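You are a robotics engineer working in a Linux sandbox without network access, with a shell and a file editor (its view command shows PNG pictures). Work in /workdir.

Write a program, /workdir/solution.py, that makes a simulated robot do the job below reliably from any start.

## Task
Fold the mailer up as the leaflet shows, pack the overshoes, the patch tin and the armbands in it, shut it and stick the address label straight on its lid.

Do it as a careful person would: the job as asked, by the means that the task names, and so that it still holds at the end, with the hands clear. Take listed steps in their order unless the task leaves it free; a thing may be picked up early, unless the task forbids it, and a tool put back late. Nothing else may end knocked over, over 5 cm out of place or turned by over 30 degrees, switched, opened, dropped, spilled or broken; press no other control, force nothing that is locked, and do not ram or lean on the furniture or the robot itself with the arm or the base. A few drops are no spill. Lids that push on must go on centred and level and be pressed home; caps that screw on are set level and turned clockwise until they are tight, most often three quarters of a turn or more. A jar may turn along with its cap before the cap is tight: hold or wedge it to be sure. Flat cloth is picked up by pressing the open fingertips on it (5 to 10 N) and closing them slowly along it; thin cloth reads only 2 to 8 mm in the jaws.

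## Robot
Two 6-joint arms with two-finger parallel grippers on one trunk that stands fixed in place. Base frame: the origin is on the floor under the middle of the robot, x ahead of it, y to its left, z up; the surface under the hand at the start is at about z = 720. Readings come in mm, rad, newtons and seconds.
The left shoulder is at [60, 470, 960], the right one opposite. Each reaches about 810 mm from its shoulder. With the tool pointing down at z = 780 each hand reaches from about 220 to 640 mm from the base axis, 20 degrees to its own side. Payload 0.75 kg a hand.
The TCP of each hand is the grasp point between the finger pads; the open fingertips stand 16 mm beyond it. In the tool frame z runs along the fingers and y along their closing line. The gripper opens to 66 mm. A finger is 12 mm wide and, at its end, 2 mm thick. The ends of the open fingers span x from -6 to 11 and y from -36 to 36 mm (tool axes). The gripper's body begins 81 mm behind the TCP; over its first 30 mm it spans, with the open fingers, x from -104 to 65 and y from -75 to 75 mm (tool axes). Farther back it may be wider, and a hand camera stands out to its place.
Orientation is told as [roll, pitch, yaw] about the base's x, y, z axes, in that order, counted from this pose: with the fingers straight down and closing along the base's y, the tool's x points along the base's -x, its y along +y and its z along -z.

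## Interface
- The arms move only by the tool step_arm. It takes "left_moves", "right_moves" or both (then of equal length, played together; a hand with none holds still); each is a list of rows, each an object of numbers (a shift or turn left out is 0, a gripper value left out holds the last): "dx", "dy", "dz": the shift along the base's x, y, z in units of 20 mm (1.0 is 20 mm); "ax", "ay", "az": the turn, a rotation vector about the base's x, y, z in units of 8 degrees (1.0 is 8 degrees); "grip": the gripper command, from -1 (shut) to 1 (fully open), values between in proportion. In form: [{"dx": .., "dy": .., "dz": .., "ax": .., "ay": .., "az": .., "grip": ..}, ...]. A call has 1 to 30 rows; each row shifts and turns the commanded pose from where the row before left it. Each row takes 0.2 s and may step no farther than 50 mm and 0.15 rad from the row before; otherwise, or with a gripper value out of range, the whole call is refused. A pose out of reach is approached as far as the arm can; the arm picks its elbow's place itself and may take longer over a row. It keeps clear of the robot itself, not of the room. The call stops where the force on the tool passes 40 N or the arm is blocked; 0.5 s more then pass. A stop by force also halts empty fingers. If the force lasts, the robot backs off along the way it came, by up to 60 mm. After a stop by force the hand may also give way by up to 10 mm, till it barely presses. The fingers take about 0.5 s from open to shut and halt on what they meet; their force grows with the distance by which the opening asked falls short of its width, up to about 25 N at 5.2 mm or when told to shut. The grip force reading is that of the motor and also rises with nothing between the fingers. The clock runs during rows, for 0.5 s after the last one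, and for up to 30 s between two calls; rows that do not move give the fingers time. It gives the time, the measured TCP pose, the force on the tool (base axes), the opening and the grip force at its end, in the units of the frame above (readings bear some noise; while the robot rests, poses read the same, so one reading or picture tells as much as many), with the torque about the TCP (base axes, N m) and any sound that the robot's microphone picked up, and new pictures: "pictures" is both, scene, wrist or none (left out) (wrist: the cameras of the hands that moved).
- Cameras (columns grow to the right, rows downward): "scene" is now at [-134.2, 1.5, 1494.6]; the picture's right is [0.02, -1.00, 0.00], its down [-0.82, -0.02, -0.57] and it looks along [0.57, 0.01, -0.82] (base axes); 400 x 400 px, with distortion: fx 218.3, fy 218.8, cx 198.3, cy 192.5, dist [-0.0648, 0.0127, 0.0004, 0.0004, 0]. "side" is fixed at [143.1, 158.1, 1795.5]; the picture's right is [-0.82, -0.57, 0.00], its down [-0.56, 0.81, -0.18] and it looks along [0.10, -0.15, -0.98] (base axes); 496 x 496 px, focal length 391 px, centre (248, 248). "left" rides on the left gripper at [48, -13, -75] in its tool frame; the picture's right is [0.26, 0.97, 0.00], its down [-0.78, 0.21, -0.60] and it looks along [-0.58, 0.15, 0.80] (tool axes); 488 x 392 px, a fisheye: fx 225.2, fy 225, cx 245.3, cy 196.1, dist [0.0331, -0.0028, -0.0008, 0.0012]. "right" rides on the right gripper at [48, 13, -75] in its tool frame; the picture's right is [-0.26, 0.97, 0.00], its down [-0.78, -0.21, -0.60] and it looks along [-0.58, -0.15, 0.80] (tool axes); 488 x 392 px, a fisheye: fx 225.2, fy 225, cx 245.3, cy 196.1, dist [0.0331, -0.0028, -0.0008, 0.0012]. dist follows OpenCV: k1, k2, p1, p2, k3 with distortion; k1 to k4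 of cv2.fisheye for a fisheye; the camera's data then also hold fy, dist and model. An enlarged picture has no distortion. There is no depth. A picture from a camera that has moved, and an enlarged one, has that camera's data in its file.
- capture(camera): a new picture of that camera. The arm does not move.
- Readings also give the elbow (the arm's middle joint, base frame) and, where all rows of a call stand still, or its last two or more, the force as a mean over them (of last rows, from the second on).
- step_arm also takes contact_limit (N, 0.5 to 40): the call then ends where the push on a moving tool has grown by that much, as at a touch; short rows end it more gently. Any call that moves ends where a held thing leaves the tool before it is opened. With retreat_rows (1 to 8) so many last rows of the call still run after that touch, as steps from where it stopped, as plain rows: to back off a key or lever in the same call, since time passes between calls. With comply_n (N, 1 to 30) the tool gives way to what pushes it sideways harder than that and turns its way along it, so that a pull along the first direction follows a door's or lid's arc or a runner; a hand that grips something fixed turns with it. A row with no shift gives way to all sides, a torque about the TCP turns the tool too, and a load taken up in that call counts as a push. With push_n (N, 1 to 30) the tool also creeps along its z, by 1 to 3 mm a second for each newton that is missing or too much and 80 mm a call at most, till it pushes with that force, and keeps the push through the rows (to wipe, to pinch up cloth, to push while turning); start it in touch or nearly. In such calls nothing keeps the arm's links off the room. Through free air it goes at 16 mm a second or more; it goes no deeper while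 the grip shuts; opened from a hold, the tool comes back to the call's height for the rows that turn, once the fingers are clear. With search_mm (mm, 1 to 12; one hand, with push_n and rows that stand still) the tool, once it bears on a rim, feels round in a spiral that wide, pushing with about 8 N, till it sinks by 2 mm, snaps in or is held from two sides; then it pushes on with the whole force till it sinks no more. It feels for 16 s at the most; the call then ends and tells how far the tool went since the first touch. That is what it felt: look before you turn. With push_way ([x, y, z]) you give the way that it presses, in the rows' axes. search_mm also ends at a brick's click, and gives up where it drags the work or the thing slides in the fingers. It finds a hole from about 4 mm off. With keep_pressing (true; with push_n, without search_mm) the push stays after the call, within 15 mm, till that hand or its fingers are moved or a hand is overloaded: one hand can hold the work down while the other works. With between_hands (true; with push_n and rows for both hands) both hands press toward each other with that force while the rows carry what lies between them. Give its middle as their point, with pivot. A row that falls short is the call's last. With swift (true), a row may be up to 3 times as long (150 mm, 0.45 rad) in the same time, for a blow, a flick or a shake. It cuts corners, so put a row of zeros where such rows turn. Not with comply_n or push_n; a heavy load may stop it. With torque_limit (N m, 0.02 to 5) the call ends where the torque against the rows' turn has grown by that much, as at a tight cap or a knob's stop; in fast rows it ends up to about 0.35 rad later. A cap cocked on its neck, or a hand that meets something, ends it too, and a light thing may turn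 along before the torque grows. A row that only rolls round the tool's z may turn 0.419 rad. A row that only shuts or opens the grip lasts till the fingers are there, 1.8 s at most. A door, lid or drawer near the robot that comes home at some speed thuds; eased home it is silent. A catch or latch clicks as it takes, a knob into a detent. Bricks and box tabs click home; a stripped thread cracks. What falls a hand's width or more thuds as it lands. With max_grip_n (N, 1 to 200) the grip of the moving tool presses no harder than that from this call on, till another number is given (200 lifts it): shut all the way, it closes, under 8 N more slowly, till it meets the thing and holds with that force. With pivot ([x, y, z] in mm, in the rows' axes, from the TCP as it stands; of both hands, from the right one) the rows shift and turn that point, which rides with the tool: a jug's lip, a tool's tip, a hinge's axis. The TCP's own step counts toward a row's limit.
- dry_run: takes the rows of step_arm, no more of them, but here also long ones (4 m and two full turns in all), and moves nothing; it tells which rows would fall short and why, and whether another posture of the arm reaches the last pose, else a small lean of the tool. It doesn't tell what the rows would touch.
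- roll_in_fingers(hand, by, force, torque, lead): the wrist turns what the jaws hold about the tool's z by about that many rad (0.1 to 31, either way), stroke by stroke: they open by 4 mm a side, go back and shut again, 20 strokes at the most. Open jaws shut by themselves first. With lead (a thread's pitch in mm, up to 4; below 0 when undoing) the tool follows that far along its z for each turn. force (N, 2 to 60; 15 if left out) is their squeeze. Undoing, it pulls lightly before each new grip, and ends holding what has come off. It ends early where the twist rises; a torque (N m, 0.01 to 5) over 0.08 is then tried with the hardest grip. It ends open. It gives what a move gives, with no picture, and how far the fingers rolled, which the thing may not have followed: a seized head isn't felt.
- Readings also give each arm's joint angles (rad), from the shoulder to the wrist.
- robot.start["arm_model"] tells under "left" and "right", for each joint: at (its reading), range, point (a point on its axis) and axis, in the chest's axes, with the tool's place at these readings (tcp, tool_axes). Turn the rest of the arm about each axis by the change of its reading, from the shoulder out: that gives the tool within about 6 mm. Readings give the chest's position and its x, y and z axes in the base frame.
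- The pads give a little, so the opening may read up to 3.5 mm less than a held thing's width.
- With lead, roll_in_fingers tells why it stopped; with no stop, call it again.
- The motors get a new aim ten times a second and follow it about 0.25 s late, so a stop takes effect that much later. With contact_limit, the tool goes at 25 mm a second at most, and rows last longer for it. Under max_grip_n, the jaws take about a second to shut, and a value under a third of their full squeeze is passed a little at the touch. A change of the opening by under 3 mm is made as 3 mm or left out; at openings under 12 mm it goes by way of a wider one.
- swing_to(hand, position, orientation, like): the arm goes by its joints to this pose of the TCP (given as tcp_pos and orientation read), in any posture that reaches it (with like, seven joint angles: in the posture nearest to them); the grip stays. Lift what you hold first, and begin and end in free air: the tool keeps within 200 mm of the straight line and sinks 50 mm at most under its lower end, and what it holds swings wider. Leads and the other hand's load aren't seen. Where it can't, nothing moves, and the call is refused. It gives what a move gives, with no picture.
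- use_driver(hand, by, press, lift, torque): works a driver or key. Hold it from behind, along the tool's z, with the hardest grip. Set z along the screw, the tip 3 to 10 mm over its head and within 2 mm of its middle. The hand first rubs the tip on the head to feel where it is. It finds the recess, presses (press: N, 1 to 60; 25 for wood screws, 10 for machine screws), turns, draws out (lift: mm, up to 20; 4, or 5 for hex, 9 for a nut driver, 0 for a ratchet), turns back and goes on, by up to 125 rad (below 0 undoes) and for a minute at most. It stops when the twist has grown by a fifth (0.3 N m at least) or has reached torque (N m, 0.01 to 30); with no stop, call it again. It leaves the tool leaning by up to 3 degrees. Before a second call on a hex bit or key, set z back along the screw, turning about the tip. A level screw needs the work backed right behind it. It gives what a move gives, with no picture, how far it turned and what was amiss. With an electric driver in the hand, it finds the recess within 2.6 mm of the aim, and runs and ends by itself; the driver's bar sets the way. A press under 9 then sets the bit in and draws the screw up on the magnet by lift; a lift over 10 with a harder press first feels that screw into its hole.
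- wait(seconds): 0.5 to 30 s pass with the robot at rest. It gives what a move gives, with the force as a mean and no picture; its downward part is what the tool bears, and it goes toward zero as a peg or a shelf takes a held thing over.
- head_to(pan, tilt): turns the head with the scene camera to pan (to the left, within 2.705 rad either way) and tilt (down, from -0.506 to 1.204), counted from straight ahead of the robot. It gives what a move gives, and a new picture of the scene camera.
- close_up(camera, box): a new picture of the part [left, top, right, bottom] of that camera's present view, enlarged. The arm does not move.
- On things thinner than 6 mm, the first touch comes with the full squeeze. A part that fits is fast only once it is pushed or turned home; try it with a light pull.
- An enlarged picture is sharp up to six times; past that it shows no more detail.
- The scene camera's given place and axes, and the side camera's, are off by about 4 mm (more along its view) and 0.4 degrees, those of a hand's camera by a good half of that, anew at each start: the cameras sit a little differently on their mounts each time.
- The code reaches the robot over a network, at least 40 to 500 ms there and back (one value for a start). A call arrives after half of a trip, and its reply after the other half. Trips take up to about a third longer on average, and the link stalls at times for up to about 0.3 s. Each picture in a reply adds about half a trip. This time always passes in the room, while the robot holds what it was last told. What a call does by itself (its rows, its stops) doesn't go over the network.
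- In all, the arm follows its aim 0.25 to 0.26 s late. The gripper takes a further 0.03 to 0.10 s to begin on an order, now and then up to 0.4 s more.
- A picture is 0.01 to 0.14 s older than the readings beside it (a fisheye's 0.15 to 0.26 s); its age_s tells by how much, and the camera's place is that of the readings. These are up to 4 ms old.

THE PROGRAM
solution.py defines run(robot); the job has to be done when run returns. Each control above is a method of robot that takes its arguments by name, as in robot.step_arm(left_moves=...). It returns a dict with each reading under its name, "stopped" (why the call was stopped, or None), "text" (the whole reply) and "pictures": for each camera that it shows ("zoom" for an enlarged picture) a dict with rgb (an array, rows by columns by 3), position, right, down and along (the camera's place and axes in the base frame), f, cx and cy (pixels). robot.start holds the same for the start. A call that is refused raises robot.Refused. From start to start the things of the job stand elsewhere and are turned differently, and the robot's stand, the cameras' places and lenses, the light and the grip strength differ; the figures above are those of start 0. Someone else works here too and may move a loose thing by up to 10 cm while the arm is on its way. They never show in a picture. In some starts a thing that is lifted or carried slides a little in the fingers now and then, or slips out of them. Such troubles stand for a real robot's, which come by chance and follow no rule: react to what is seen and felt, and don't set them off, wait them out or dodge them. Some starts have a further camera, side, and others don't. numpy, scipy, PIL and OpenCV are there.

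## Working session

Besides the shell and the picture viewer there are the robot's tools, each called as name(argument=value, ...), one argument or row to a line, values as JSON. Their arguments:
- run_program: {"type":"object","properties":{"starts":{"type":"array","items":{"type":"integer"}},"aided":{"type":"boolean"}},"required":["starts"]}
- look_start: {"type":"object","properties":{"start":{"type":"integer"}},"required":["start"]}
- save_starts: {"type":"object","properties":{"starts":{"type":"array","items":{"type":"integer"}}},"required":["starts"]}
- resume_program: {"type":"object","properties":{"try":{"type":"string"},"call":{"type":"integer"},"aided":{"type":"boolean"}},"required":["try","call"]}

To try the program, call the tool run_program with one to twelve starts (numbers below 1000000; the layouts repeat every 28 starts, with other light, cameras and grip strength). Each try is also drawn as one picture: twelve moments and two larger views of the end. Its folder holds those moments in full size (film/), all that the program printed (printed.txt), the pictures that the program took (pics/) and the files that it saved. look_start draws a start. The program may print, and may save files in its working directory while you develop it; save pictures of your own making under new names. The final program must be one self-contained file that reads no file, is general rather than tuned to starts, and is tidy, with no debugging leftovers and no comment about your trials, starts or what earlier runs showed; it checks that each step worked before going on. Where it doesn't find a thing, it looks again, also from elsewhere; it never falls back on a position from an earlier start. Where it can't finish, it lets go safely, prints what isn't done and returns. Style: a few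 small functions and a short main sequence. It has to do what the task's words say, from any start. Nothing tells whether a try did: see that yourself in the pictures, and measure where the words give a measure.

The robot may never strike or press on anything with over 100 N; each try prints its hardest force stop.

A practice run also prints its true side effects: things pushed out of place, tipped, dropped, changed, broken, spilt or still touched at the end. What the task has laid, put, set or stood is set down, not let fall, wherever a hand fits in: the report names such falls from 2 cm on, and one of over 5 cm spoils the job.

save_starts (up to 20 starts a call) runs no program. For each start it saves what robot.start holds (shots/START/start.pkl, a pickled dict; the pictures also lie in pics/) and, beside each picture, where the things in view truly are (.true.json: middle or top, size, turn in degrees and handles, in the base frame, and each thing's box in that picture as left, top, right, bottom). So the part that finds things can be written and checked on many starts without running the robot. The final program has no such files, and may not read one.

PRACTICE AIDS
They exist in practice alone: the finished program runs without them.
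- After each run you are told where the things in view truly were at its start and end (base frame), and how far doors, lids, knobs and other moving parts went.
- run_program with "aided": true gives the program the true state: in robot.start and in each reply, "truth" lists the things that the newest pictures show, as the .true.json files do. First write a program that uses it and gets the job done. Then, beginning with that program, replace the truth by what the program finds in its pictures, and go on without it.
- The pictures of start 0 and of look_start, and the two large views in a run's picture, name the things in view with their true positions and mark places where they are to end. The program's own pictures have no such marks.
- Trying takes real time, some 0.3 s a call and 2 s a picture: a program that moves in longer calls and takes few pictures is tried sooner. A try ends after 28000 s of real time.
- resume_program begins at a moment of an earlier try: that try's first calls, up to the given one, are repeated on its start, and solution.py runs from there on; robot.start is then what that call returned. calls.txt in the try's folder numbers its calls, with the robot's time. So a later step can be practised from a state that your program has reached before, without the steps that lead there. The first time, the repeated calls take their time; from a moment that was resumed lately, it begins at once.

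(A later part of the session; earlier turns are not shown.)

run_program(
  starts=[112,113,114,115,116,117,118,119,120,130],
)

```text
start 112: the program ran to its end; ended at 1296 s after 624 calls; force stops 0; side effects: none; picture: runs/095_start112/film.png
truly, at the start (base frame, mm): mailer middle [258.0, 1.0, 721.0], turned -108.0 degrees; overshoes middle [443.0, 278.0, 737.0], turned -86.0 degrees; mailer inside top [262.0, 0.0, 723.0], turned -108.0 degrees; patch tin middle [421.0, 375.0, 737.0], turned -170.0 degrees; armbands middle [418.0, 454.0, 737.0], turned -165.0 degrees; address label middle [341.0, -360.0, 795.0], turned -108.0 degrees; small order board middle [428.0, 361.0, 724.0], turned -170.0 degrees; mailer left inner wall middle [318.0, 186.0, 721.0], turned to 0.0 degrees (shut 90.0, open 0.0); mailer back wall middle [339.0, -25.0, 721.0], turned to -0.0 degrees (shut 90.0, open 0.0); mailer right back ear middle [303.0, -133.0, 721.0], turned to 0.0 degrees (shut 90.0, open 0.0); mailer left wall top middle [308.0, 153.0, 721.0], turned to 0.0 degrees (shut 90.0, open 0.0); mailer right outer wall middle [219.0, -117.0, 721.0], turned to -0.0 degrees (shut 90.0, open 0.0); mailer front wall middle [177.0, 28.0, 721.0], turned to -0.0 degrees (shut 90.0, open 0.0); mailer lid middle [419.0, -51.0, 721.0], turned to -0.0 degrees (shut 90.0, open 0.0); mailer right wall top middle [208.0, -150.0, 721.0], turned to 0.0 degrees (shut 90.0, open 0.0); mailer left back ear middle [373.0, 83.0, 721.0], turned to 0.0 degrees (shut 90.0, open 0.0)
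truly, at the end (base frame, mm): mailer middle [391.0, 14.0, 721.0], turned -89.0 degrees; overshoes middle [396.0, -17.0, 731.0], turned -5.0 degrees; mailer inside top [395.0, 14.0, 723.0], turned -89.0 degrees; patch tin middle [396.0, -15.0, 748.0], turned 130.0 degrees; armbands middle [392.0, 47.0, 731.0], turned 1.0 degrees; address label middle [394.0, -5.0, 784.0], turned -89.0 degrees; label feeder middle [382.0, -373.0, 757.0], turned -108.0 degrees; small order board middle [428.0, 361.0, 724.0], turned -170.0 degrees
truly, parts that move: mailer left inner wall turns from 90 (shut) to 0 (open) degrees: 0 at the start, -0.9 to 110.1 on the way, 99.6 at the end; mailer back wall turns from 90 (shut) to 0 (open) degrees: -0 at the start, -0 to 145.6 on the way, 91.1 at the end; mailer right back ear turns from 90 (shut) to 0 (open) degrees: 0 at the start, -9.3 to 151.7 on the way, 89.5 at the end; mailer left wall top turns from 90 (shut) to 0 (open) degrees: 0 at the start, -0.8 to 94 on the way, 79.6 at the end; mailer right outer wall turns from 90 (shut) to 0 (open) degrees: -0 at the start, -0 to 90.5 on the way, 89.6 at the end; mailer front wall turns from 90 (shut) to 0 (open) degrees: -0 at the start, -0 to 89.8 on the way, 89.3 at the end; mailer lid turns from 90 (shut) to 0 (open) degrees: -0 at the start, -3.1 to 91.5 on the way, 91.4 at the end; mailer right wall top turns from 90 (shut) to 0 (open) degrees: 0 at the start, 0 to 99.3 on the way, 84.5 at the end
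The mailer is folded, packed, shut and labelled.

start 113: the program ran to its end; ended at 1139 s after 600 calls; force stops 0; side effects: none; picture: runs/095_start113/film.png
truly, at the start (base frame, mm): mailer middle [307.0, 70.0, 721.0], turned -112.0 degrees; overshoes middle [426.0, 524.0, 737.0], turned 160.0 degrees; mailer inside top [311.0, 68.0, 723.0], turned -112.0 degrees; patch tin middle [524.0, 505.0, 737.0], turned 76.0 degrees; armbands middle [598.0, 477.0, 737.0], turned 81.0 degrees; address label middle [452.0, -229.0, 795.0], turned -79.0 degrees; mailer right outer wall middle [260.0, -46.0, 721.0], turned to -0.0 degrees (shut 90.0, open 0.0); mailer right back ear middle [342.0, -67.0, 721.0], turned to 0.0 degrees (shut 90.0, open 0.0); mailer right wall top middle [247.0, -78.0, 721.0], turned to 0.0 degrees (shut 90.0, open 0.0); mailer back wall middle [386.0, 37.0, 721.0], turned to -0.0 degrees (shut 90.0, open 0.0); mailer right front ear middle [186.0, -4.0, 721.0], turned to -0.0 degrees (shut 90.0, open 0.0); mailer front wall middle [228.0, 102.0, 721.0], turned to 0.0 degrees (shut 90.0, open 0.0); mailer right inner wall middle [234.0, -110.0, 721.0], turned to 0.0 degrees (shut 90.0, open 0.0); mailer right lid wing middle [424.0, -92.0, 721.0], turned to 0.0 degrees (shut 90.0, open 0.0); mailer lid middle [464.0, 6.0, 721.0], turned to -0.0 degrees (shut 90.0, open 0.0); mailer left inner wall middle [380.0, 250.0, 721.0], turned to 0.0 degrees (shut 90.0, open 0.0)
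truly, at the end (base frame, mm): mailer middle [379.0, 11.0, 721.0], turned -91.0 degrees; overshoes middle [384.0, -19.0, 731.0], turned -1.0 degrees; mailer inside top [383.0, 11.0, 723.0], turned -91.0 degrees; patch tin middle [384.0, -13.0, 748.0], turned 45.0 degrees; armbands middle [385.0, 43.0, 731.0], turned -1.0 degrees; address label middle [379.0, -10.0, 784.0], turned -91.0 degrees; small order board middle [509.0, 504.0, 724.0], turned 76.0 degrees
truly, parts that move: mailer right outer wall turns from 90 (shut) to 0 (open) degrees: -0 at the start, -0 to 90.6 on the way, 89.6 at the end; mailer right back ear turns from 90 (shut) to 0 (open) degrees: 0 at the start, -7 to 147.3 on the way, 89.5 at the end; mailer right wall top turns from 90 (shut) to 0 (open) degrees: 0 at the start, 0 to 99.2 on the way, 82.1 at the end; mailer back wall turns from 90 (shut) to 0 (open) degrees: -0 at the start, -0 to 144.9 on the way, 91.1 at the end; mailer right front ear turns from 90 (shut) to 0 (open) degrees: -0 at the start, -0 to 166.2 on the way, 89.5 at the end; mailer front wall turns from 90 (shut) to 0 (open) degrees: 0 at the start, 0 to 89.9 on the way, 89.3 at the end; mailer right inner wall turns from 90 (shut) to 0 (open) degrees: 0 at the start, -0.1 to 99.1 on the way, 97.2 at the end; mailer right lid wing turns from 90 (shut) to 0 (open) degrees: 0 at the start, -0.9 to 152.6 on the way, 89.1 at the end
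The mailer is folded, packed, shut and labelled.

start 114: the program ran to its end; ended at 1138 s after 593 calls; force stops 0; side effects: none; picture: runs/095_start114/film.png
truly, at the start (base frame, mm): mailer middle [314.0, -65.0, 721.0], turned -97.0 degrees; overshoes middle [429.0, 435.0, 737.0], turned 122.0 degrees; mailer inside top [318.0, -65.0, 723.0], turned -97.0 degrees; patch tin middle [494.0, 359.0, 737.0], turned 38.0 degrees; armbands middle [534.0, 291.0, 737.0], turned 43.0 degrees; address label middle [397.0, -398.0, 795.0], turned -89.0 degrees; mailer back wall middle [399.0, -75.0, 721.0], turned to -0.0 degrees (shut 90.0, open 0.0); mailer left inner wall middle [337.0, 128.0, 721.0], turned to 0.0 degrees (shut 90.0, open 0.0); mailer front wall middle [229.0, -54.0, 721.0], turned to 0.0 degrees (shut 90.0, open 0.0); mailer left back ear middle [411.0, 38.0, 721.0], turned to 0.0 degrees (shut 90.0, open 0.0); mailer left outer wall middle [329.0, 60.0, 721.0], turned to -0.0 degrees (shut 90.0, open 0.0); mailer right back ear middle [384.0, -188.0, 721.0], turned to 0.0 degrees (shut 90.0, open 0.0); mailer left wall top middle [333.0, 94.0, 721.0], turned to 0.0 degrees (shut 90.0, open 0.0); mailer right outer wall middle [299.0, -189.0, 721.0], turned to -0.0 degrees (shut 90.0, open 0.0); mailer lid middle [482.0, -85.0, 721.0], turned to -0.0 degrees (shut 90.0, open 0.0); mailer left front ear middle [244.0, 58.0, 721.0], turned to -0.0 degrees (shut 90.0, open 0.0)
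truly, at the end (base frame, mm): mailer middle [374.0, 17.0, 721.0], turned -89.0 degrees; overshoes middle [381.0, -12.0, 731.0], turned 0.0 degrees; mailer inside top [378.0, 17.0, 723.0], turned -89.0 degrees; patch tin middle [376.0, -12.0, 748.0], turned 8.0 degrees; armbands middle [377.0, 49.0, 731.0], turned 180.0 degrees; address label middle [380.0, -2.0, 784.0], turned -89.0 degrees; label feeder middle [440.0, -397.0, 757.0], turned -89.0 degrees; small order board middle [481.0, 368.0, 724.0], turned 38.0 degrees
truly, parts that move: mailer back wall turns from 90 (shut) to 0 (open) degrees: -0 at the start, -0 to 144.8 on the way, 91.1 at the end; mailer left inner wall turns from 90 (shut) to 0 (open) degrees: 0 at the start, -1.1 to 101.9 on the way, 95.1 at the end; mailer front wall turns from 90 (shut) to 0 (open) degrees: 0 at the start, 0 to 89.6 on the way, 89.4 at the end; mailer left back ear turns from 90 (shut) to 0 (open) degrees: 0 at the start, -19.4 to 153.5 on the way, 89.5 at the end; mailer left outer wall turns from 90 (shut) to 0 (open) degrees: -0 at the start, -0 to 92.9 on the way, 89.6 at the end; mailer right back ear turns from 90 (shut) to 0 (open) degrees: 0 at the start, -7.2 to 152.5 on the way, 89.5 at the end; mailer left wall top turns from 90 (shut) to 0 (open) degrees: 0 at the start, -1.1 to 95.6 on the way, 84.2 at the end; mailer right outer wall turns from 90 (shut) to 0 (open) degrees: -0 at the start, -0 to 90.5 on the way, 89.6 at the end
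The mailer is folded, packed, shut and labelled.

start 115: the program ran to its end; ended at 1288 s after 619 calls; force stops 0; side effects: none; picture: runs/095_start115/film.png
truly, at the start (base frame, mm): mailer middle [294.0, -15.0, 721.0], turned -81.0 degrees; overshoes middle [373.0, 239.0, 737.0], turned -134.0 degrees; mailer inside top [298.0, -15.0, 723.0], turned -81.0 degrees; patch tin middle [430.0, 321.0, 737.0], turned 142.0 degrees; armbands middle [486.0, 377.0, 737.0], turned 147.0 degrees; address label middle [346.0, -404.0, 795.0], turned -125.0 degrees; small order board middle [425.0, 306.0, 724.0], turned 142.0 degrees; mailer front wall middle [210.0, -29.0, 721.0], turned to -0.0 degrees (shut 90.0, open 0.0); mailer right outer wall middle [315.0, -139.0, 721.0], turned to -0.0 degrees (shut 90.0, open 0.0); mailer right front ear middle [230.0, -141.0, 721.0], turned to -0.0 degrees (shut 90.0, open 0.0); mailer back wall middle [379.0, -1.0, 721.0], turned to -0.0 degrees (shut 90.0, open 0.0); mailer left lid wing middle [444.0, 116.0, 721.0], turned to 0.0 degrees (shut 90.0, open 0.0); mailer right wall top middle [320.0, -173.0, 721.0], turned to 0.0 degrees (shut 90.0, open 0.0); mailer right back ear middle [396.0, -114.0, 721.0], turned to 0.0 degrees (shut 90.0, open 0.0); mailer left inner wall middle [262.0, 176.0, 721.0], turned to 0.0 degrees (shut 90.0, open 0.0); mailer left back ear middle [358.0, 111.0, 721.0], turned to 0.0 degrees (shut 90.0, open 0.0)
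truly, at the end (base frame, mm): mailer middle [382.0, 8.0, 721.0], turned -92.0 degrees; overshoes middle [387.0, -17.0, 731.0], turned -180.0 degrees; mailer inside top [386.0, 8.0, 723.0], turned -92.0 degrees; patch tin middle [386.0, -22.0, 748.0], turned 137.0 degrees; armbands middle [387.0, 42.0, 731.0], turned 3.0 degrees; address label middle [388.0, -12.0, 784.0], turned -93.0 degrees; label feeder middle [382.0, -428.0, 757.0], turned -125.0 degrees; small order board middle [425.0, 306.0, 724.0], turned 142.0 degrees
truly, parts that move: mailer front wall turns from 90 (shut) to 0 (open) degrees: -0 at the start, -0 to 90 on the way, 89.4 at the end; mailer right outer wall turns from 90 (shut) to 0 (open) degrees: -0 at the start, -0 to 90.5 on the way, 89.6 at the end; mailer right front ear turns from 90 (shut) to 0 (open) degrees: -0 at the start, -0 to 161.3 on the way, 89.5 at the end; mailer back wall turns from 90 (shut) to 0 (open) degrees: -0 at the start, -0 to 144 on the way, 91 at the end; mailer left lid wing turns from 90 (shut) to 0 (open) degrees: 0 at the start, -18.5 to 152.9 on the way, 89.1 at the end; mailer right wall top turns from 90 (shut) to 0 (open) degrees: 0 at the start, -0.1 to 99 on the way, 81.1 at the end; mailer right back ear turns from 90 (shut) to 0 (open) degrees: 0 at the start, -6 to 154.9 on the way, 89.5 at the end; mailer left inner wall turns from 90 (shut) to 0 (open) degrees: 0 at the start, 0 to 99.4 on the way, 97.7 at the end
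Trying to pack the patch tin: the hand does not see the patch tin.
The mailer is folded, packed, shut and labelled.

start 116: the program ran to its end; ended at 1199 s after 624 calls; force stops 0; side effects: none; picture: runs/095_start116/film.png
truly, at the start (base frame, mm): mailer middle [330.0, 117.0, 721.0], turned -96.0 degrees; overshoes middle [556.0, 453.0, 737.0], turned -11.0 degrees; mailer inside top [334.0, 116.0, 723.0], turned -96.0 degrees; patch tin middle [456.0, 456.0, 737.0], turned -95.0 degrees; armbands middle [379.0, 473.0, 737.0], turned -90.0 degrees; address label middle [324.0, -282.0, 795.0], turned -102.0 degrees; mailer right outer wall middle [316.0, -7.0, 721.0], turned to -0.0 degrees (shut 90.0, open 0.0); mailer right front ear middle [234.0, 13.0, 721.0], turned to -0.0 degrees (shut 90.0, open 0.0); mailer right wall top middle [312.0, -42.0, 721.0], turned to 0.0 degrees (shut 90.0, open 0.0); mailer front wall middle [245.0, 126.0, 721.0], turned to 0.0 degrees (shut 90.0, open 0.0); mailer right inner wall middle [308.0, -76.0, 721.0], turned to 0.0 degrees (shut 90.0, open 0.0); mailer right back ear middle [401.0, -6.0, 721.0], turned to 0.0 degrees (shut 90.0, open 0.0); mailer back wall middle [415.0, 107.0, 721.0], turned to -0.0 degrees (shut 90.0, open 0.0); mailer left front ear middle [259.0, 239.0, 721.0], turned to -0.0 degrees (shut 90.0, open 0.0); mailer left outer wall middle [344.0, 241.0, 721.0], turned to -0.0 degrees (shut 90.0, open 0.0); mailer right lid wing middle [487.0, -7.0, 721.0], turned to 0.0 degrees (shut 90.0, open 0.0)
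truly, at the end (base frame, mm): mailer middle [395.0, 9.0, 721.0], turned -89.0 degrees; overshoes middle [398.0, -13.0, 731.0], turned -175.0 degrees; mailer inside top [399.0, 9.0, 723.0], turned -89.0 degrees; patch tin middle [402.0, -16.0, 748.0], turned -154.0 degrees; armbands middle [395.0, 42.0, 731.0], turned -179.0 degrees; address label middle [397.0, -11.0, 784.0], turned -90.0 degrees; small order board middle [471.0, 460.0, 724.0], turned -95.0 degrees; label feeder middle [366.0, -291.0, 757.0], turned -102.0 degrees
truly, parts that move: mailer right outer wall turns from 90 (shut) to 0 (open) degrees: -0 at the start, -0 to 90.8 on the way, 89.6 at the end; mailer right front ear turns from 90 (shut) to 0 (open) degrees: -0 at the start, -0.6 to 161.8 on the way, 89.5 at the end; mailer right wall top turns from 90 (shut) to 0 (open) degrees: 0 at the start, -0.7 to 99.4 on the way, 84.6 at the end; mailer front wall turns from 90 (shut) to 0 (open) degrees: 0 at the start, 0 to 90.1 on the way, 89.4 at the end; mailer right inner wall turns from 90 (shut) to 0 (open) degrees: 0 at the start, -0.1 to 108.7 on the way, 94.7 at the end; mailer right back ear turns from 90 (shut) to 0 (open) degrees: 0 at the start, -1.1 to 146.9 on the way, 89.5 at the end; mailer back wall turns from 90 (shut) to 0 (open) degrees: -0 at the start, -0 to 143.1 on the way, 91 at the end; mailer left front ear turns from 90 (shut) to 0 (open) degrees: -0 at the start, -0 to 159.8 on the way, 89.5 at the end
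Trying to fold the right side: the arm was stopped: out of reach.
The mailer is folded, packed, shut and labelled.

start 117: the program ran to its end; ended at 512 s after 248 calls; force stops 2, the hardest at 40 N; side effects: none; picture: runs/095_start117/film.png
truly, at the start (base frame, mm): mailer middle [305.0, 122.0, 721.0], turned -89.0 degrees; overshoes middle [486.0, 478.0, 737.0], turned 6.0 degrees; mailer inside top [309.0, 122.0, 723.0], turned -89.0 degrees; patch tin middle [389.0, 452.0, 737.0], turned -78.0 degrees; armbands middle [311.0, 446.0, 737.0], turned -73.0 degrees; address label middle [408.0, -204.0, 795.0], turned -87.0 degrees; mailer right outer wall middle [307.0, -3.0, 721.0], turned to -0.0 degrees (shut 90.0, open 0.0); mailer right wall top middle [308.0, -38.0, 721.0], turned to 0.0 degrees (shut 90.0, open 0.0); mailer right front ear middle [223.0, 7.0, 721.0], turned to -0.0 degrees (shut 90.0, open 0.0); mailer right inner wall middle [308.0, -72.0, 721.0], turned to 0.0 degrees (shut 90.0, open 0.0); mailer right back ear middle [391.0, 9.0, 721.0], turned to 0.0 degrees (shut 90.0, open 0.0); mailer front wall middle [220.0, 121.0, 721.0], turned to 0.0 degrees (shut 90.0, open 0.0); mailer back wall middle [391.0, 123.0, 721.0], turned to -0.0 degrees (shut 90.0, open 0.0); mailer right lid wing middle [477.0, 19.0, 721.0], turned to 0.0 degrees (shut 90.0, open 0.0); mailer lid middle [475.0, 124.0, 721.0], turned to -0.0 degrees (shut 90.0, open 0.0); mailer left front ear middle [220.0, 234.0, 721.0], turned to -0.0 degrees (shut 90.0, open 0.0)
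truly, at the end (base frame, mm): mailer middle [431.0, 83.0, 721.0], turned -110.0 degrees; overshoes middle [486.0, 478.0, 737.0], turned 6.0 degrees; mailer inside top [434.0, 81.0, 723.0], turned -110.0 degrees; patch tin middle [389.0, 452.0, 737.0], turned -78.0 degrees; armbands middle [311.0, 446.0, 737.0], turned -73.0 degrees; address label middle [408.0, -204.0, 795.0], turned -87.0 degrees; small order board middle [403.0, 460.0, 724.0], turned -78.0 degrees; mailer tuck flap middle [523.0, 48.0, 912.0], turned to 0.3 degrees (shut 90.0, open 0.0); mailer right lid wing middle [469.0, -44.0, 834.0], turned to 0.1 degrees (shut 90.0, open 0.0); mailer lid middle [506.0, 55.0, 834.0], turned to -0.0 degrees (shut 90.0, open 0.0); label feeder middle [451.0, -202.0, 757.0], turned -87.0 degrees; mailer right back ear middle [450.0, -46.0, 750.0], turned to -5.9 degrees (shut 90.0, open 0.0); mailer right inner wall middle [363.0, -99.0, 723.0], turned to 0.4 degrees (shut 90.0, open 0.0); mailer left front ear middle [397.0, 214.0, 744.0], turned to 30.1 degrees (shut 90.0, open 0.0); mailer right wall top middle [375.0, -67.0, 722.0], turned to 0.3 degrees (shut 90.0, open 0.0); leak tester leaflet middle [734.0, -125.0, 1433.0], turned -90.0 degrees
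truly, parts that move: mailer right outer wall turns from 90 (shut) to 0 (open) degrees: -0 at the start, -0 to 3.5 on the way, 0.4 at the end; mailer right wall top turns from 90 (shut) to 0 (open) degrees: 0 at the start, -0.4 to 0.4 on the way, 0.3 at the end; mailer right front ear turns from 90 (shut) to 0 (open) degrees: -0 at the start, -0 to 0.6 on the way, 0.6 at the end; mailer right inner wall turns from 90 (shut) to 0 (open) degrees: 0 at the start, -0.3 to 0.4 on the way, 0.4 at the end; mailer right back ear turns from 90 (shut) to 0 (open) degrees: 0 at the start, -6 to 0.1 on the way, -5.9 at the end; mailer front wall turns from 90 (shut) to 0 (open) degrees: 0 at the start, 0 to 39 on the way, 21.4 at the end; mailer back wall turns from 90 (shut) to 0 (open) degrees: -0 at the start, -0 to 144.2 on the way, 76.7 at the end; mailer right lid wing turns from 90 (shut) to 0 (open) degrees: 0 at the start, 0 to 0.1 on the way, 0.1 at the end
Trying to stand the front wall up: the front crease stands at only 11 degrees.
Trying to stand the front wall up: the arm was stopped: out of reach.
Trying to stand the front wall up: the front crease stands at only 10 degrees.
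Trying to stand the front wall up: the front crease stands at only 20 degrees.
Could not withdraw: the arm was stopped: out of reach.
Stopped: it did not work in four tries. Not done: stand the front wall up; fold the right back ear in; fold the left back ear in; fold the left side; fold the right side; pack the overshoes; pack the patch tin; pack the armbands; fold the left wing in; fold the right wing in; shut the lid; take the label; lay the label on the lid; press the label on; see that the lid stays shut; see that the label is straight.

start 118: the program ran to its end; ended at 1164 s after 612 calls; force stops 0; side effects: none; picture: runs/095_start118/film.png
truly, at the start (base frame, mm): mailer middle [319.0, 95.0, 721.0], turned -63.0 degrees; overshoes middle [386.0, 594.0, 737.0], turned 98.0 degrees; mailer inside top [323.0, 97.0, 723.0], turned -63.0 degrees; patch tin middle [416.0, 498.0, 737.0], turned 14.0 degrees; armbands middle [425.0, 420.0, 737.0], turned 19.0 degrees; address label middle [348.0, -239.0, 795.0], turned -82.0 degrees; mailer front wall middle [244.0, 56.0, 721.0], turned to 0.0 degrees (shut 90.0, open 0.0); mailer right front ear middle [296.0, -45.0, 721.0], turned to -0.0 degrees (shut 90.0, open 0.0); mailer right outer wall middle [376.0, -16.0, 721.0], turned to -0.0 degrees (shut 90.0, open 0.0); mailer right wall top middle [392.0, -47.0, 721.0], turned to 0.0 degrees (shut 90.0, open 0.0); mailer right inner wall middle [408.0, -78.0, 721.0], turned to 0.0 degrees (shut 90.0, open 0.0); mailer back wall middle [396.0, 134.0, 721.0], turned to -0.0 degrees (shut 90.0, open 0.0); mailer right back ear middle [446.0, 32.0, 721.0], turned to 0.0 degrees (shut 90.0, open 0.0); mailer left front ear middle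 [193.0, 158.0, 721.0], turned to -0.0 degrees (shut 90.0, open 0.0); mailer left outer wall middle [262.0, 206.0, 721.0], turned to -0.0 degrees (shut 90.0, open 0.0); mailer left wall top middle [246.0, 237.0, 721.0], turned to 0.0 degrees (shut 90.0, open 0.0)
truly, at the end (base frame, mm): mailer middle [389.0, 6.0, 721.0], turned -89.0 degrees; overshoes middle [393.0, -22.0, 731.0], turned 0.0 degrees; mailer inside top [393.0, 6.0, 723.0], turned -89.0 degrees; patch tin middle [394.0, -21.0, 748.0], turned -45.0 degrees; armbands middle [389.0, 42.0, 731.0], turned -178.0 degrees; address label middle [391.0, -14.0, 784.0], turned -89.0 degrees; small order board middle [407.0, 511.0, 724.0], turned 14.0 degrees; label feeder middle [387.0, -247.0, 757.0], turned -78.0 degrees
truly, parts that move: mailer front wall turns from 90 (shut) to 0 (open) degrees: 0 at the start, 0 to 90.1 on the way, 89.3 at the end; mailer right front ear turns from 90 (shut) to 0 (open) degrees: -0 at the start, -0.8 to 161.7 on the way, 89.5 at the end; mailer right outer wall turns from 90 (shut) to 0 (open) degrees: -0 at the start, -0 to 90.5 on the way, 89.6 at the end; mailer right wall top turns from 90 (shut) to 0 (open) degrees: 0 at the start, 0 to 99.4 on the way, 83.6 at the end; mailer right inner wall turns from 90 (shut) to 0 (open) degrees: 0 at the start, -0.1 to 99 on the way, 95.7 at the end; mailer back wall turns from 90 (shut) to 0 (open) degrees: -0 at the start, -0 to 144.8 on the way, 91.1 at the end; mailer right back ear turns from 90 (shut) to 0 (open) degrees: 0 at the start, -7.4 to 146.3 on the way, 89.5 at the end; mailer left front ear turns from 90 (shut) to 0 (open) degrees: -0 at the start, -0 to 165.2 on the way, 89.5 at the end
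The mailer is folded, packed, shut and labelled.

start 119: the program ran to its end; ended at 1260 s after 616 calls; force stops 0; side effects: none; picture: runs/095_start119/film.png
truly, at the start (base frame, mm): mailer middle [360.0, 132.0, 721.0], turned -77.0 degrees; overshoes middle [592.0, 469.0, 737.0], turned -24.0 degrees; mailer inside top [364.0, 133.0, 723.0], turned -77.0 degrees; patch tin middle [495.0, 495.0, 737.0], turned -108.0 degrees; armbands middle [424.0, 528.0, 737.0], turned -103.0 degrees; address label middle [379.0, -217.0, 795.0], turned -87.0 degrees; mailer front wall middle [277.0, 112.0, 721.0], turned to 0.0 degrees (shut 90.0, open 0.0); mailer right front ear middle [305.0, 2.0, 721.0], turned to -0.0 degrees (shut 90.0, open 0.0); mailer right outer wall middle [389.0, 10.0, 721.0], turned to -0.0 degrees (shut 90.0, open 0.0); mailer right wall top middle [397.0, -24.0, 721.0], turned to 0.0 degrees (shut 90.0, open 0.0); mailer right inner wall middle [405.0, -57.0, 721.0], turned to 0.0 degrees (shut 90.0, open 0.0); mailer left front ear middle [252.0, 223.0, 721.0], turned to -0.0 degrees (shut 90.0, open 0.0); mailer right back ear middle [469.0, 41.0, 721.0], turned to 0.0 degrees (shut 90.0, open 0.0); mailer back wall middle [444.0, 152.0, 721.0], turned to -0.0 degrees (shut 90.0, open 0.0); mailer left inner wall middle [315.0, 321.0, 721.0], turned to 0.0 degrees (shut 90.0, open 0.0); small order board middle [511.0, 495.0, 724.0], turned -108.0 degrees
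truly, at the end (base frame, mm): mailer middle [397.0, 17.0, 721.0], turned -89.0 degrees; overshoes middle [401.0, -12.0, 731.0], turned 0.0 degrees; mailer inside top [401.0, 17.0, 723.0], turned -89.0 degrees; patch tin middle [404.0, -14.0, 748.0], turned -138.0 degrees; armbands middle [398.0, 47.0, 731.0], turned 179.0 degrees; address label middle [396.0, -6.0, 784.0], turned -89.0 degrees; small order board middle [511.0, 495.0, 724.0], turned -108.0 degrees; label feeder middle [417.0, -230.0, 757.0], turned -78.0 degrees
truly, parts that move: mailer front wall turns from 90 (shut) to 0 (open) degrees: 0 at the start, 0 to 90.1 on the way, 89.3 at the end; mailer right front ear turns from 90 (shut) to 0 (open) degrees: -0 at the start, -0 to 161.5 on the way, 89.5 at the end; mailer right outer wall turns from 90 (shut) to 0 (open) degrees: -0 at the start, -0 to 90.5 on the way, 89.6 at the end; mailer right wall top turns from 90 (shut) to 0 (open) degrees: 0 at the start, 0 to 99.1 on the way, 83.8 at the end; mailer right inner wall turns from 90 (shut) to 0 (open) degrees: 0 at the start, 0 to 98.7 on the way, 95.5 at the end; mailer left front ear turns from 90 (shut) to 0 (open) degrees: -0 at the start, -0 to 161.2 on the way, 89.5 at the end; mailer right back ear turns from 90 (shut) to 0 (open) degrees: 0 at the start, -7.2 to 150.9 on the way, 89.5 at the end; mailer back wall turns from 90 (shut) to 0 (open) degrees: -0 at the start, -0 to 144.6 on the way, 91.1 at the end
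The mailer is folded, packed, shut and labelled.

start 120: the program ran to its end; ended at 1247 s after 604 calls; force stops 0; side effects: none; picture: runs/095_start120/film.png
truly, at the start (base frame, mm): mailer middle [328.0, 90.0, 721.0], turned -106.0 degrees; overshoes middle [546.0, 366.0, 737.0], turned -43.0 degrees; mailer inside top [332.0, 89.0, 723.0], turned -106.0 degrees; patch tin middle [463.0, 422.0, 737.0], turned -127.0 degrees; armbands middle [407.0, 477.0, 737.0], turned -122.0 degrees; address label middle [374.0, -312.0, 795.0], turned -109.0 degrees; mailer right outer wall middle [293.0, -30.0, 721.0], turned to -0.0 degrees (shut 90.0, open 0.0); mailer right front ear middle [215.0, 5.0, 721.0], turned to -0.0 degrees (shut 90.0, open 0.0); mailer right wall top middle [283.0, -64.0, 721.0], turned to 0.0 degrees (shut 90.0, open 0.0); mailer right back ear middle [377.0, -43.0, 721.0], turned to 0.0 degrees (shut 90.0, open 0.0); mailer front wall middle [247.0, 114.0, 721.0], turned to 0.0 degrees (shut 90.0, open 0.0); mailer right inner wall middle [273.0, -96.0, 721.0], turned to 0.0 degrees (shut 90.0, open 0.0); small order board middle [478.0, 417.0, 724.0], turned -127.0 degrees; mailer back wall middle [410.0, 65.0, 721.0], turned to -0.0 degrees (shut 90.0, open 0.0); mailer left inner wall middle [383.0, 276.0, 721.0], turned to 0.0 degrees (shut 90.0, open 0.0); mailer left wall top middle [374.0, 243.0, 721.0], turned to 0.0 degrees (shut 90.0, open 0.0)
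truly, at the end (base frame, mm): mailer middle [395.0, 14.0, 721.0], turned -88.0 degrees; overshoes middle [395.0, -10.0, 731.0], turned 0.0 degrees; mailer inside top [399.0, 14.0, 723.0], turned -88.0 degrees; patch tin middle [403.0, -15.0, 748.0], turned -161.0 degrees; armbands middle [396.0, 47.0, 731.0], turned -179.0 degrees; address label middle [400.0, -4.0, 784.0], turned -87.0 degrees; label feeder middle [414.0, -326.0, 757.0], turned -109.0 degrees; small order board middle [478.0, 417.0, 724.0], turned -127.0 degrees
truly, parts that move: mailer right outer wall turns from 90 (shut) to 0 (open) degrees: -0 at the start, -0 to 90.6 on the way, 89.6 at the end; mailer right front ear turns from 90 (shut) to 0 (open) degrees: -0 at the start, -0 to 160.4 on the way, 89.5 at the end; mailer right wall top turns from 90 (shut) to 0 (open) degrees: 0 at the start, 0 to 99.4 on the way, 80.4 at the end; mailer right back ear turns from 90 (shut) to 0 (open) degrees: 0 at the start, -1.2 to 152.5 on the way, 89.5 at the end; mailer front wall turns from 90 (shut) to 0 (open) degrees: 0 at the start, 0 to 90.1 on the way, 89.3 at the end; mailer right inner wall turns from 90 (shut) to 0 (open) degrees: 0 at the start, 0 to 100.5 on the way, 98.9 at the end; mailer back wall turns from 90 (shut) to 0 (open) degrees: -0 at the start, -0 to 142.8 on the way, 91.1 at the end; mailer left inner wall turns from 90 (shut) to 0 (open) degrees: 0 at the start, 0 to 109.9 on the way, 98.4 at the end
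The mailer is folded, packed, shut and labelled.

start 130: the program ran to its end; ended at 1190 s after 611 calls; force stops 0; side effects: none; picture: runs/095_start130/film.png
truly, at the start (base frame, mm): mailer middle [314.0, 136.0, 721.0], turned -84.0 degrees; overshoes middle [602.0, 455.0, 737.0], turned -22.0 degrees; mailer inside top [318.0, 136.0, 723.0], turned -84.0 degrees; patch tin middle [504.0, 477.0, 737.0], turned -106.0 degrees; armbands middle [432.0, 507.0, 737.0], turned -101.0 degrees; address label middle [462.0, -230.0, 795.0], turned -111.0 degrees; mailer right front ear middle [242.0, 14.0, 721.0], turned to -0.0 degrees (shut 90.0, open 0.0); mailer right outer wall middle [327.0, 12.0, 721.0], turned to -0.0 degrees (shut 90.0, open 0.0); mailer right wall top middle [330.0, -23.0, 721.0], turned to 0.0 degrees (shut 90.0, open 0.0); mailer front wall middle [229.0, 127.0, 721.0], turned to 0.0 degrees (shut 90.0, open 0.0); mailer right inner wall middle [334.0, -57.0, 721.0], turned to 0.0 degrees (shut 90.0, open 0.0); mailer right back ear middle [409.0, 31.0, 721.0], turned to 0.0 degrees (shut 90.0, open 0.0); mailer back wall middle [399.0, 145.0, 721.0], turned to -0.0 degrees (shut 90.0, open 0.0); mailer left front ear middle [219.0, 241.0, 721.0], turned to -0.0 degrees (shut 90.0, open 0.0); mailer right lid wing middle [494.0, 48.0, 721.0], turned to 0.0 degrees (shut 90.0, open 0.0); mailer left outer wall middle [302.0, 260.0, 721.0], turned to -0.0 degrees (shut 90.0, open 0.0)
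truly, at the end (base frame, mm): mailer middle [392.0, 9.0, 721.0], turned -88.0 degrees; overshoes middle [396.0, -15.0, 731.0], turned 2.0 degrees; mailer inside top [396.0, 9.0, 723.0], turned -88.0 degrees; patch tin middle [401.0, -18.0, 748.0], turned -133.0 degrees; armbands middle [394.0, 43.0, 731.0], turned -179.0 degrees; address label middle [402.0, -7.0, 784.0], turned -88.0 degrees; small order board middle [520.0, 478.0, 724.0], turned -106.0 degrees; label feeder middle [503.0, -244.0, 757.0], turned -111.0 degrees
truly, parts that move: mailer right front ear turns from 90 (shut) to 0 (open) degrees: -0 at the start, -0.8 to 159.4 on the way, 89.5 at the end; mailer right outer wall turns from 90 (shut) to 0 (open) degrees: -0 at the start, -0 to 90.5 on the way, 89.6 at the end; mailer right wall top turns from 90 (shut) to 0 (open) degrees: 0 at the start, 0 to 99.3 on the way, 81.3 at the end; mailer front wall turns from 90 (shut) to 0 (open) degrees: 0 at the start, 0 to 90.2 on the way, 89.3 at the end; mailer right inner wall turns from 90 (shut) to 0 (open) degrees: 0 at the start, 0 to 109.8 on the way, 98 at the end; mailer right back ear turns from 90 (shut) to 0 (open) degrees: 0 at the start, -7.8 to 147.8 on the way, 89.5 at the end; mailer back wall turns from 90 (shut) to 0 (open) degrees: -0 at the start, -0 to 145.1 on the way, 91 at the end; mailer left front ear turns from 90 (shut) to 0 (open) degrees: -0 at the start, -0 to 162.1 on the way, 89.5 at the end
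The mailer is folded, packed, shut and labelled.
```

```bash
cd /workdir; sh tools/last.sh 'CLEAR|^\[[0-9]+\] +$|File|^  ' 095_start117 | sed -n '4,200p' | cut -c1-175
```

```text
[52] calibration 14 0.44 [299.4 122.2 -89.4 -6.2 1.9 -0.2 -0.2 -0.1 0.1]
 [-0.8 -0.4 0.4 2.7 1.8 0.6 2.5 -1.8 1.1 0.3 0.5 -0.1 -1.4 -0.1 0.1 -0.1 0. -0.3]
 [-0.1 -0.4 0.1 0.4 2.3 -2. 2.7 -0.1 -0.6 0. 0.4 0. 2.9 -0.6 -4.5 -0.1 -0.4 -0. ]
[53] label [400.5 -202.2 -87.2 0. -0. ] 0.84 1.0
[55] {'leaflet': (np.float64(640.0), np.float64(45.0), np.float64(-6.0), 100, 420), 'board': (np.float64(398.0), np.float64(460.0), np.float64(102.0), 150, 270), 'label': (np.
[55] CHECKPOINT survey
[58] SEE approach [299. 122. -89.] moved [-1. 0. -0.] err doubt 39
[58] route [302. 68. -96.] [19, 22, 25, 28, 23, 19, 15, 11]
[65] SEE lay_straight [301. 72. -96.] moved [-1. 4. 0.] err doubt 40
[70] SEE approach [301. 72. -96.] moved [0. -0. -0.] err doubt 41
[73] SEE raise_back_wall [300. 72. -96.] moved [-0. -0. -0.] err doubt 38
[77] push [132.8 181.7 0.3] 1.9 1.15
[78] 15 [131.7 179.9 10.9] 1.8
[79] pried [120.8 179.7 35.2] [-1.6 7.6 -5.4] 60.4
[81] SEE pry [299. 69. -95.] moved [-1. -3. 0.] err doubt 40 left wing:14/
[90] SEE approach [292. 63. -97.] moved [-7. -5. -1.] err doubt 67
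[93] SEE raise_back_wall [292. 63. -97.] moved [-0. -0. -0.] err doubt 65
[97] up [106.2 82. 115.6] [10.8 -3.9 -12.2] 1.9
[101] SEE raise_back_wall [298. 61. -96.] moved [6. -2. 1.] err doubt 49 back:52/
[102] carried [106.4 125.4 100.3] [-13.7 1.8 5.4] 1.8
[103] 70 [108.4 94. 115.3] [17.2 -0.5 -8.9] 1.8
[104] 85 [108.3 62.9 114.8] [14.2 -1.2 -2.3] 1.8
[105] 100 [108. 32.6 117.3] [11.9 0.7 1.2] 1.8
[106] 115 [107.6 1. 111.4] [7.5 1.3 3.5] 1.8
[107] 130 [108.9 -26.1 97.8] [5.5 -3.2 7.5] 1.8
[108] 140 [109.9 -40.4 83.8] [6.4 -2. 7.4] 1.8
[110] (array([-0.2, 2.8, 1.4]), np.float64(6.9598320724344145)) [109.3 -51.8 68.3] [6.6 -1.2 8.8] 2.1
[112] (array([0.2, 2.1, 1.3]), np.float64(7.867354332220497)) [108.7 -51.3 68.2] [-5.3 1.4 13.8] 2.1
[114] (array([0.5, 2. , 1.1]), np.float64(8.647363852587546)) [108.6 -51. 68. ] [-3.9 3.9 9.2] 1.9
[116] (array([0.5, 1.9, 1. ]), np.float64(9.343535078954574)) [108.5 -51. 67.9] [-2.6 2.6 12.4] 1.9
[118] (array([0.2, 1.9, 0.2]), np.float64(9.457521015958662)) [108.5 -51.3 67.1] [-4.1 2. 13.9] 2.1
[119] back [107.8 52. 125.6] [-12.4 1.5 4.4] 1.8
[124] SEE crease_back_wall [378. 112. -91.] moved [-7. -0. -1.] err doubt 62 back:84/ left wing:-1/
[124] CHECKPOINT s1
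[129] SEE approach [378. 112. -91.] moved [0. -0. -0.] err doubt 38 back:85/
[132] SEE lift_front_wall [378. 112. -91.] moved [-0. 0. 0.] err doubt 37 back:84/
[135] push [137.3 -76.5 0.5] 2.4 1
[136] 15 [135.4 -76.8 13.5] 1.8
[137] pried [118.8 -76.9 39.6] [-1.4 5.4 -7.1] 60.3
[139] SEE pry [377. 109. -91.] moved [-0. -3. 0.] err doubt 44 left front ear:17/ back:84/
[146] SEE approach [375. 99. -91.] moved [-3. -10. 0.] err doubt 54 back:82/
[149] SEE hold_base [374. 99. -91.] moved [-0. -0. 0.] err doubt 49 back:82/
[151] pinched [96.2 -101.4 11.8] [2.5 -2.8 3.2] 1.9
[153] lifted [96.8 -84. 38.8] [-11.8 1. 0.2] 4.0
[155] TEXT ['stops so far: 1, the hardest at 40 N', 'stopped in row 1 (right hand): the force on the tool passed its limit at 40']
[156] TEXT ['stops so far: 1, the hardest at 40 N']
[157] SEE lift_front_wall [379. 94. -94.] moved [5. -5. -3.] err doubt 48 front:12/ left front ear:29/ back:80/
[158] TEXT ['stops so far: 1, the hardest at 40 N']
[159] TEXT ['stops so far: 1, the hardest at 40 N']
[160] TEXT ['stops so far: 1, the hardest at 40 N']
[161] TEXT ['stops so far: 1, the hardest at 40 N']
[162] TEXT ['stops so far: 1, the hardest at 40 N']
[163] TEXT ['stops so far: 1, the hardest at 40 N']
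[163] up [43. -40.7 46.1] [-8.7 5.1 3.8] 40.0
[164] TEXT ['stops so far: 1, the hardest at 40 N']
[165] TEXT ['stops so far: 1, the hardest at 40 N']
[166] TEXT ['stops so far: 1, the hardest at 40 N']
[167] SEE raise_front_wall [388. 91. -97.] moved [8. -3. -3.] err doubt 51 front:11/ back:79/
[167] AGAIN attempt:1974>stand_front_wall:1334>need:1013 the front crease stands at only 11 degrees
[168] TEXT ['stops so far: 1, the hardest at 40 N']
[169] TEXT ['stops so far: 1, the hardest at 40 N']
[170] TEXT ['stops so far: 1, the hardest at 40 N']
[171] TEXT ['stops so far: 1, the hardest at 40 N']
[172] TEXT ['stops so far: 1, the hardest at 40 N']
[173] TEXT ['stops so far: 1, the hardest at 40 N']
[174] TEXT ['right hand out of reach, approached as far as the arm can: row 1 (row 1: jo', 'stops so far: 1, the hardest at 40 N']
[174] AGAIN attempt:1972>withdraw:1964 the arm was stopped: out of reach
[175] TEXT ['stops so far: 1, the hardest at 40 N']
[176] TEXT ['stops so far: 1, the hardest at 40 N']
[177] TEXT ['stops so far: 1, the hardest at 40 N']
[178] TEXT ['stops so far: 1, the hardest at 40 N']
[179] SEE attempt [387. 91. -97.] moved [-0. 0. 0.] err doubt 58 front:11/ left front ear:30/ back:79/
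[180] TEXT ['stops so far: 1, the hardest at 40 N']
[181] TEXT ['stops so far: 1, the hardest at 40 N']
[182] TEXT ['stops so far: 1, the hardest at 40 N']
[183] SEE approach [387. 91. -97.] moved [-0. -0. -0.] err doubt 48 back:79/ front:11/
[184] TEXT ['stops so far: 1, the hardest at 40 N']
[185] TEXT ['stops so far: 1, the hardest at 40 N']
[186] SEE hold_base [388. 92. -97.] moved [0. 1. 0.] err doubt 44 back:79/ front:11/
[187] TEXT ['stops so far: 1, the hardest at 40 N']
[188] TEXT ['stops so far: 1, the hardest at 40 N']
[189] TEXT ['stops so far: 1, the hardest at 40 N']
[190] TEXT ['stops so far: 1, the hardest at 40 N']
[191] TEXT ['stops so far: 1, the hardest at 40 N']
[192] TEXT ['stops so far: 1, the hardest at 40 N']
[192] up [47.3 -37.4 45.7] [-6.8 4.4 3.6] 40.0
[193] TEXT ['stops so far: 1, the hardest at 40 N']
[194] TEXT ['stops so far: 1, the hardest at 40 N']
[195] TEXT ['stops so far: 1, the hardest at 40 N']
[196] SEE raise_front_wall [387. 85. -100.] moved [-1. -6. -3.] err doubt 55 front:10/ back:79/
[196] AGAIN attempt:1974>stand_front_wall:1334>need:1013 the front crease stands at only 10 degrees
[197] TEXT ['stops so far: 1, the hardest at 40 N']
[198] TEXT ['stops so far: 1, the hardest at 40 N']
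[199] TEXT ['stops so far: 1, the hardest at 40 N']
[200] TEXT ['stops so far: 1, the hardest at 40 N']
[201] TEXT ['stops so far: 1, the hardest at 40 N']
[202] TEXT ['stops so far: 1, the hardest at 40 N']
[203] TEXT ['stops so far: 1, the hardest at 40 N']
[204] SEE attempt [387. 85. -100.] moved [-0. -0. -0.] err doubt 55 front:10/ left front ear:30/ back:79/
[205] TEXT ['stops so far: 1, the hardest at 40 N']
[206] TEXT ['stops so far: 1, the hardest at 40 N']
[207] TEXT ['stops so far: 1, the hardest at 40 N']
[208] TEXT ['stops so far: 1, the hardest at 40 N']
[209] SEE approach [387. 85. -100.] moved [-0. -0. -0.] err doubt 36 back:79/ front:9/
[210] TEXT ['stops so far: 1, the hardest at 40 N']
[211] TEXT ['stops so far: 1, the hardest at 40 N']
[212] SEE lift_front_wall [387. 86. -100.] moved [1. 1. 1.] err doubt 76 back:81/
[213] TEXT ['stops so far: 1, the hardest at 40 N']
[214] TEXT ['stops so far: 1, the hardest at 40 N']
[215] TEXT ['stops so far: 1, the hardest at 40 N']
[216] TEXT ['stops so far: 1, the hardest at 40 N']
[217] TEXT ['stops so far: 1, the hardest at 40 N']
[218] TEXT ['stops so far: 1, the hardest at 40 N']
[219] SEE approach [387. 84. -99.] moved [-0. -2. 1.] err doubt 126 back:79/
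[220] TEXT ['stops so far: 1, the hardest at 40 N']
[221] TEXT ['stops so far: 1, the hardest at 40 N']
[222] SEE hold_base [386. 84. -99.] moved [-1. 0. 0.] err doubt 123 back:79/
[223] TEXT ['stops so far: 1, the hardest at 40 N']
[224] TEXT ['stops so far: 1, the hardest at 40 N']
[224] pinched [95.3 -97.6 12.3] [2.2 -3.3 2.8] 1.9
[225] TEXT ['stops so far: 1, the hardest at 40 N']
[226] TEXT ['stops so far: 1, the hardest at 40 N']
[226] lifted [95.4 -82.1 40.8] [-11. 2.7 -0.7] 2.7
[227] TEXT ['stops so far: 1, the hardest at 40 N']
[228] TEXT ['stops so far: 2, the hardest at 40 N', 'stopped in row 1 (right hand): the force on the tool passed its limit at 40']
[229] TEXT ['stops so far: 2, the hardest at 40 N']
[230] SEE lift_front_wall [382. 85. -99.] moved [-4. 1. -1.] err doubt 44 front:17/ left front ear:29/ back:77/
[231] TEXT ['stops so far: 2, the hardest at 40 N']
[232] TEXT ['stops so far: 2, the hardest at 40 N']
[233] TEXT ['stops so far: 2, the hardest at 40 N']
[234] TEXT ['stops so far: 2, the hardest at 40 N']
[235] TEXT ['stops so far: 2, the hardest at 40 N']
[236] TEXT ['stops so far: 2, the hardest at 40 N']
[236] up [37.1 -39.5 52. ] [-7.9 6.2 2.4] 39.8
[237] TEXT ['stops so far: 2, the hardest at 40 N']
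[238] TEXT ['stops so far: 2, the hardest at 40 N']
[239] TEXT ['stops so far: 2, the hardest at 40 N']
[240] SEE raise_front_wall [425. 83. -111.] moved [42. -2. -11.] err doubt 44 front:22/ back:77/
[241] SEE raise_front_wall [426. 83. -111.] moved [1. -0. -0.] err doubt 41 front:20/ back:78/
[241] AGAIN attempt:1974>stand_front_wall:1334>need:1013 the front crease stands at only 20 degrees
[241] Traceback (most recent call last):
<run_path>.Trouble: it did not work in four tries

[242] TEXT ['stops so far: 2, the hardest at 40 N']
[243] TEXT ['stops so far: 2, the hardest at 40 N']
[244] TEXT ['stops so far: 2, the hardest at 40 N']
[245] TEXT ['stops so far: 2, the hardest at 40 N']
[246] TEXT ['stops so far: 2, the hardest at 40 N']
[247] TEXT ['stops so far: 2, the hardest at 40 N']
[248] TEXT ['right hand out of reach, approached as far as the arm can: row 2 (row 2: jo', 'stops so far: 2, the hardest at 40 N']
```

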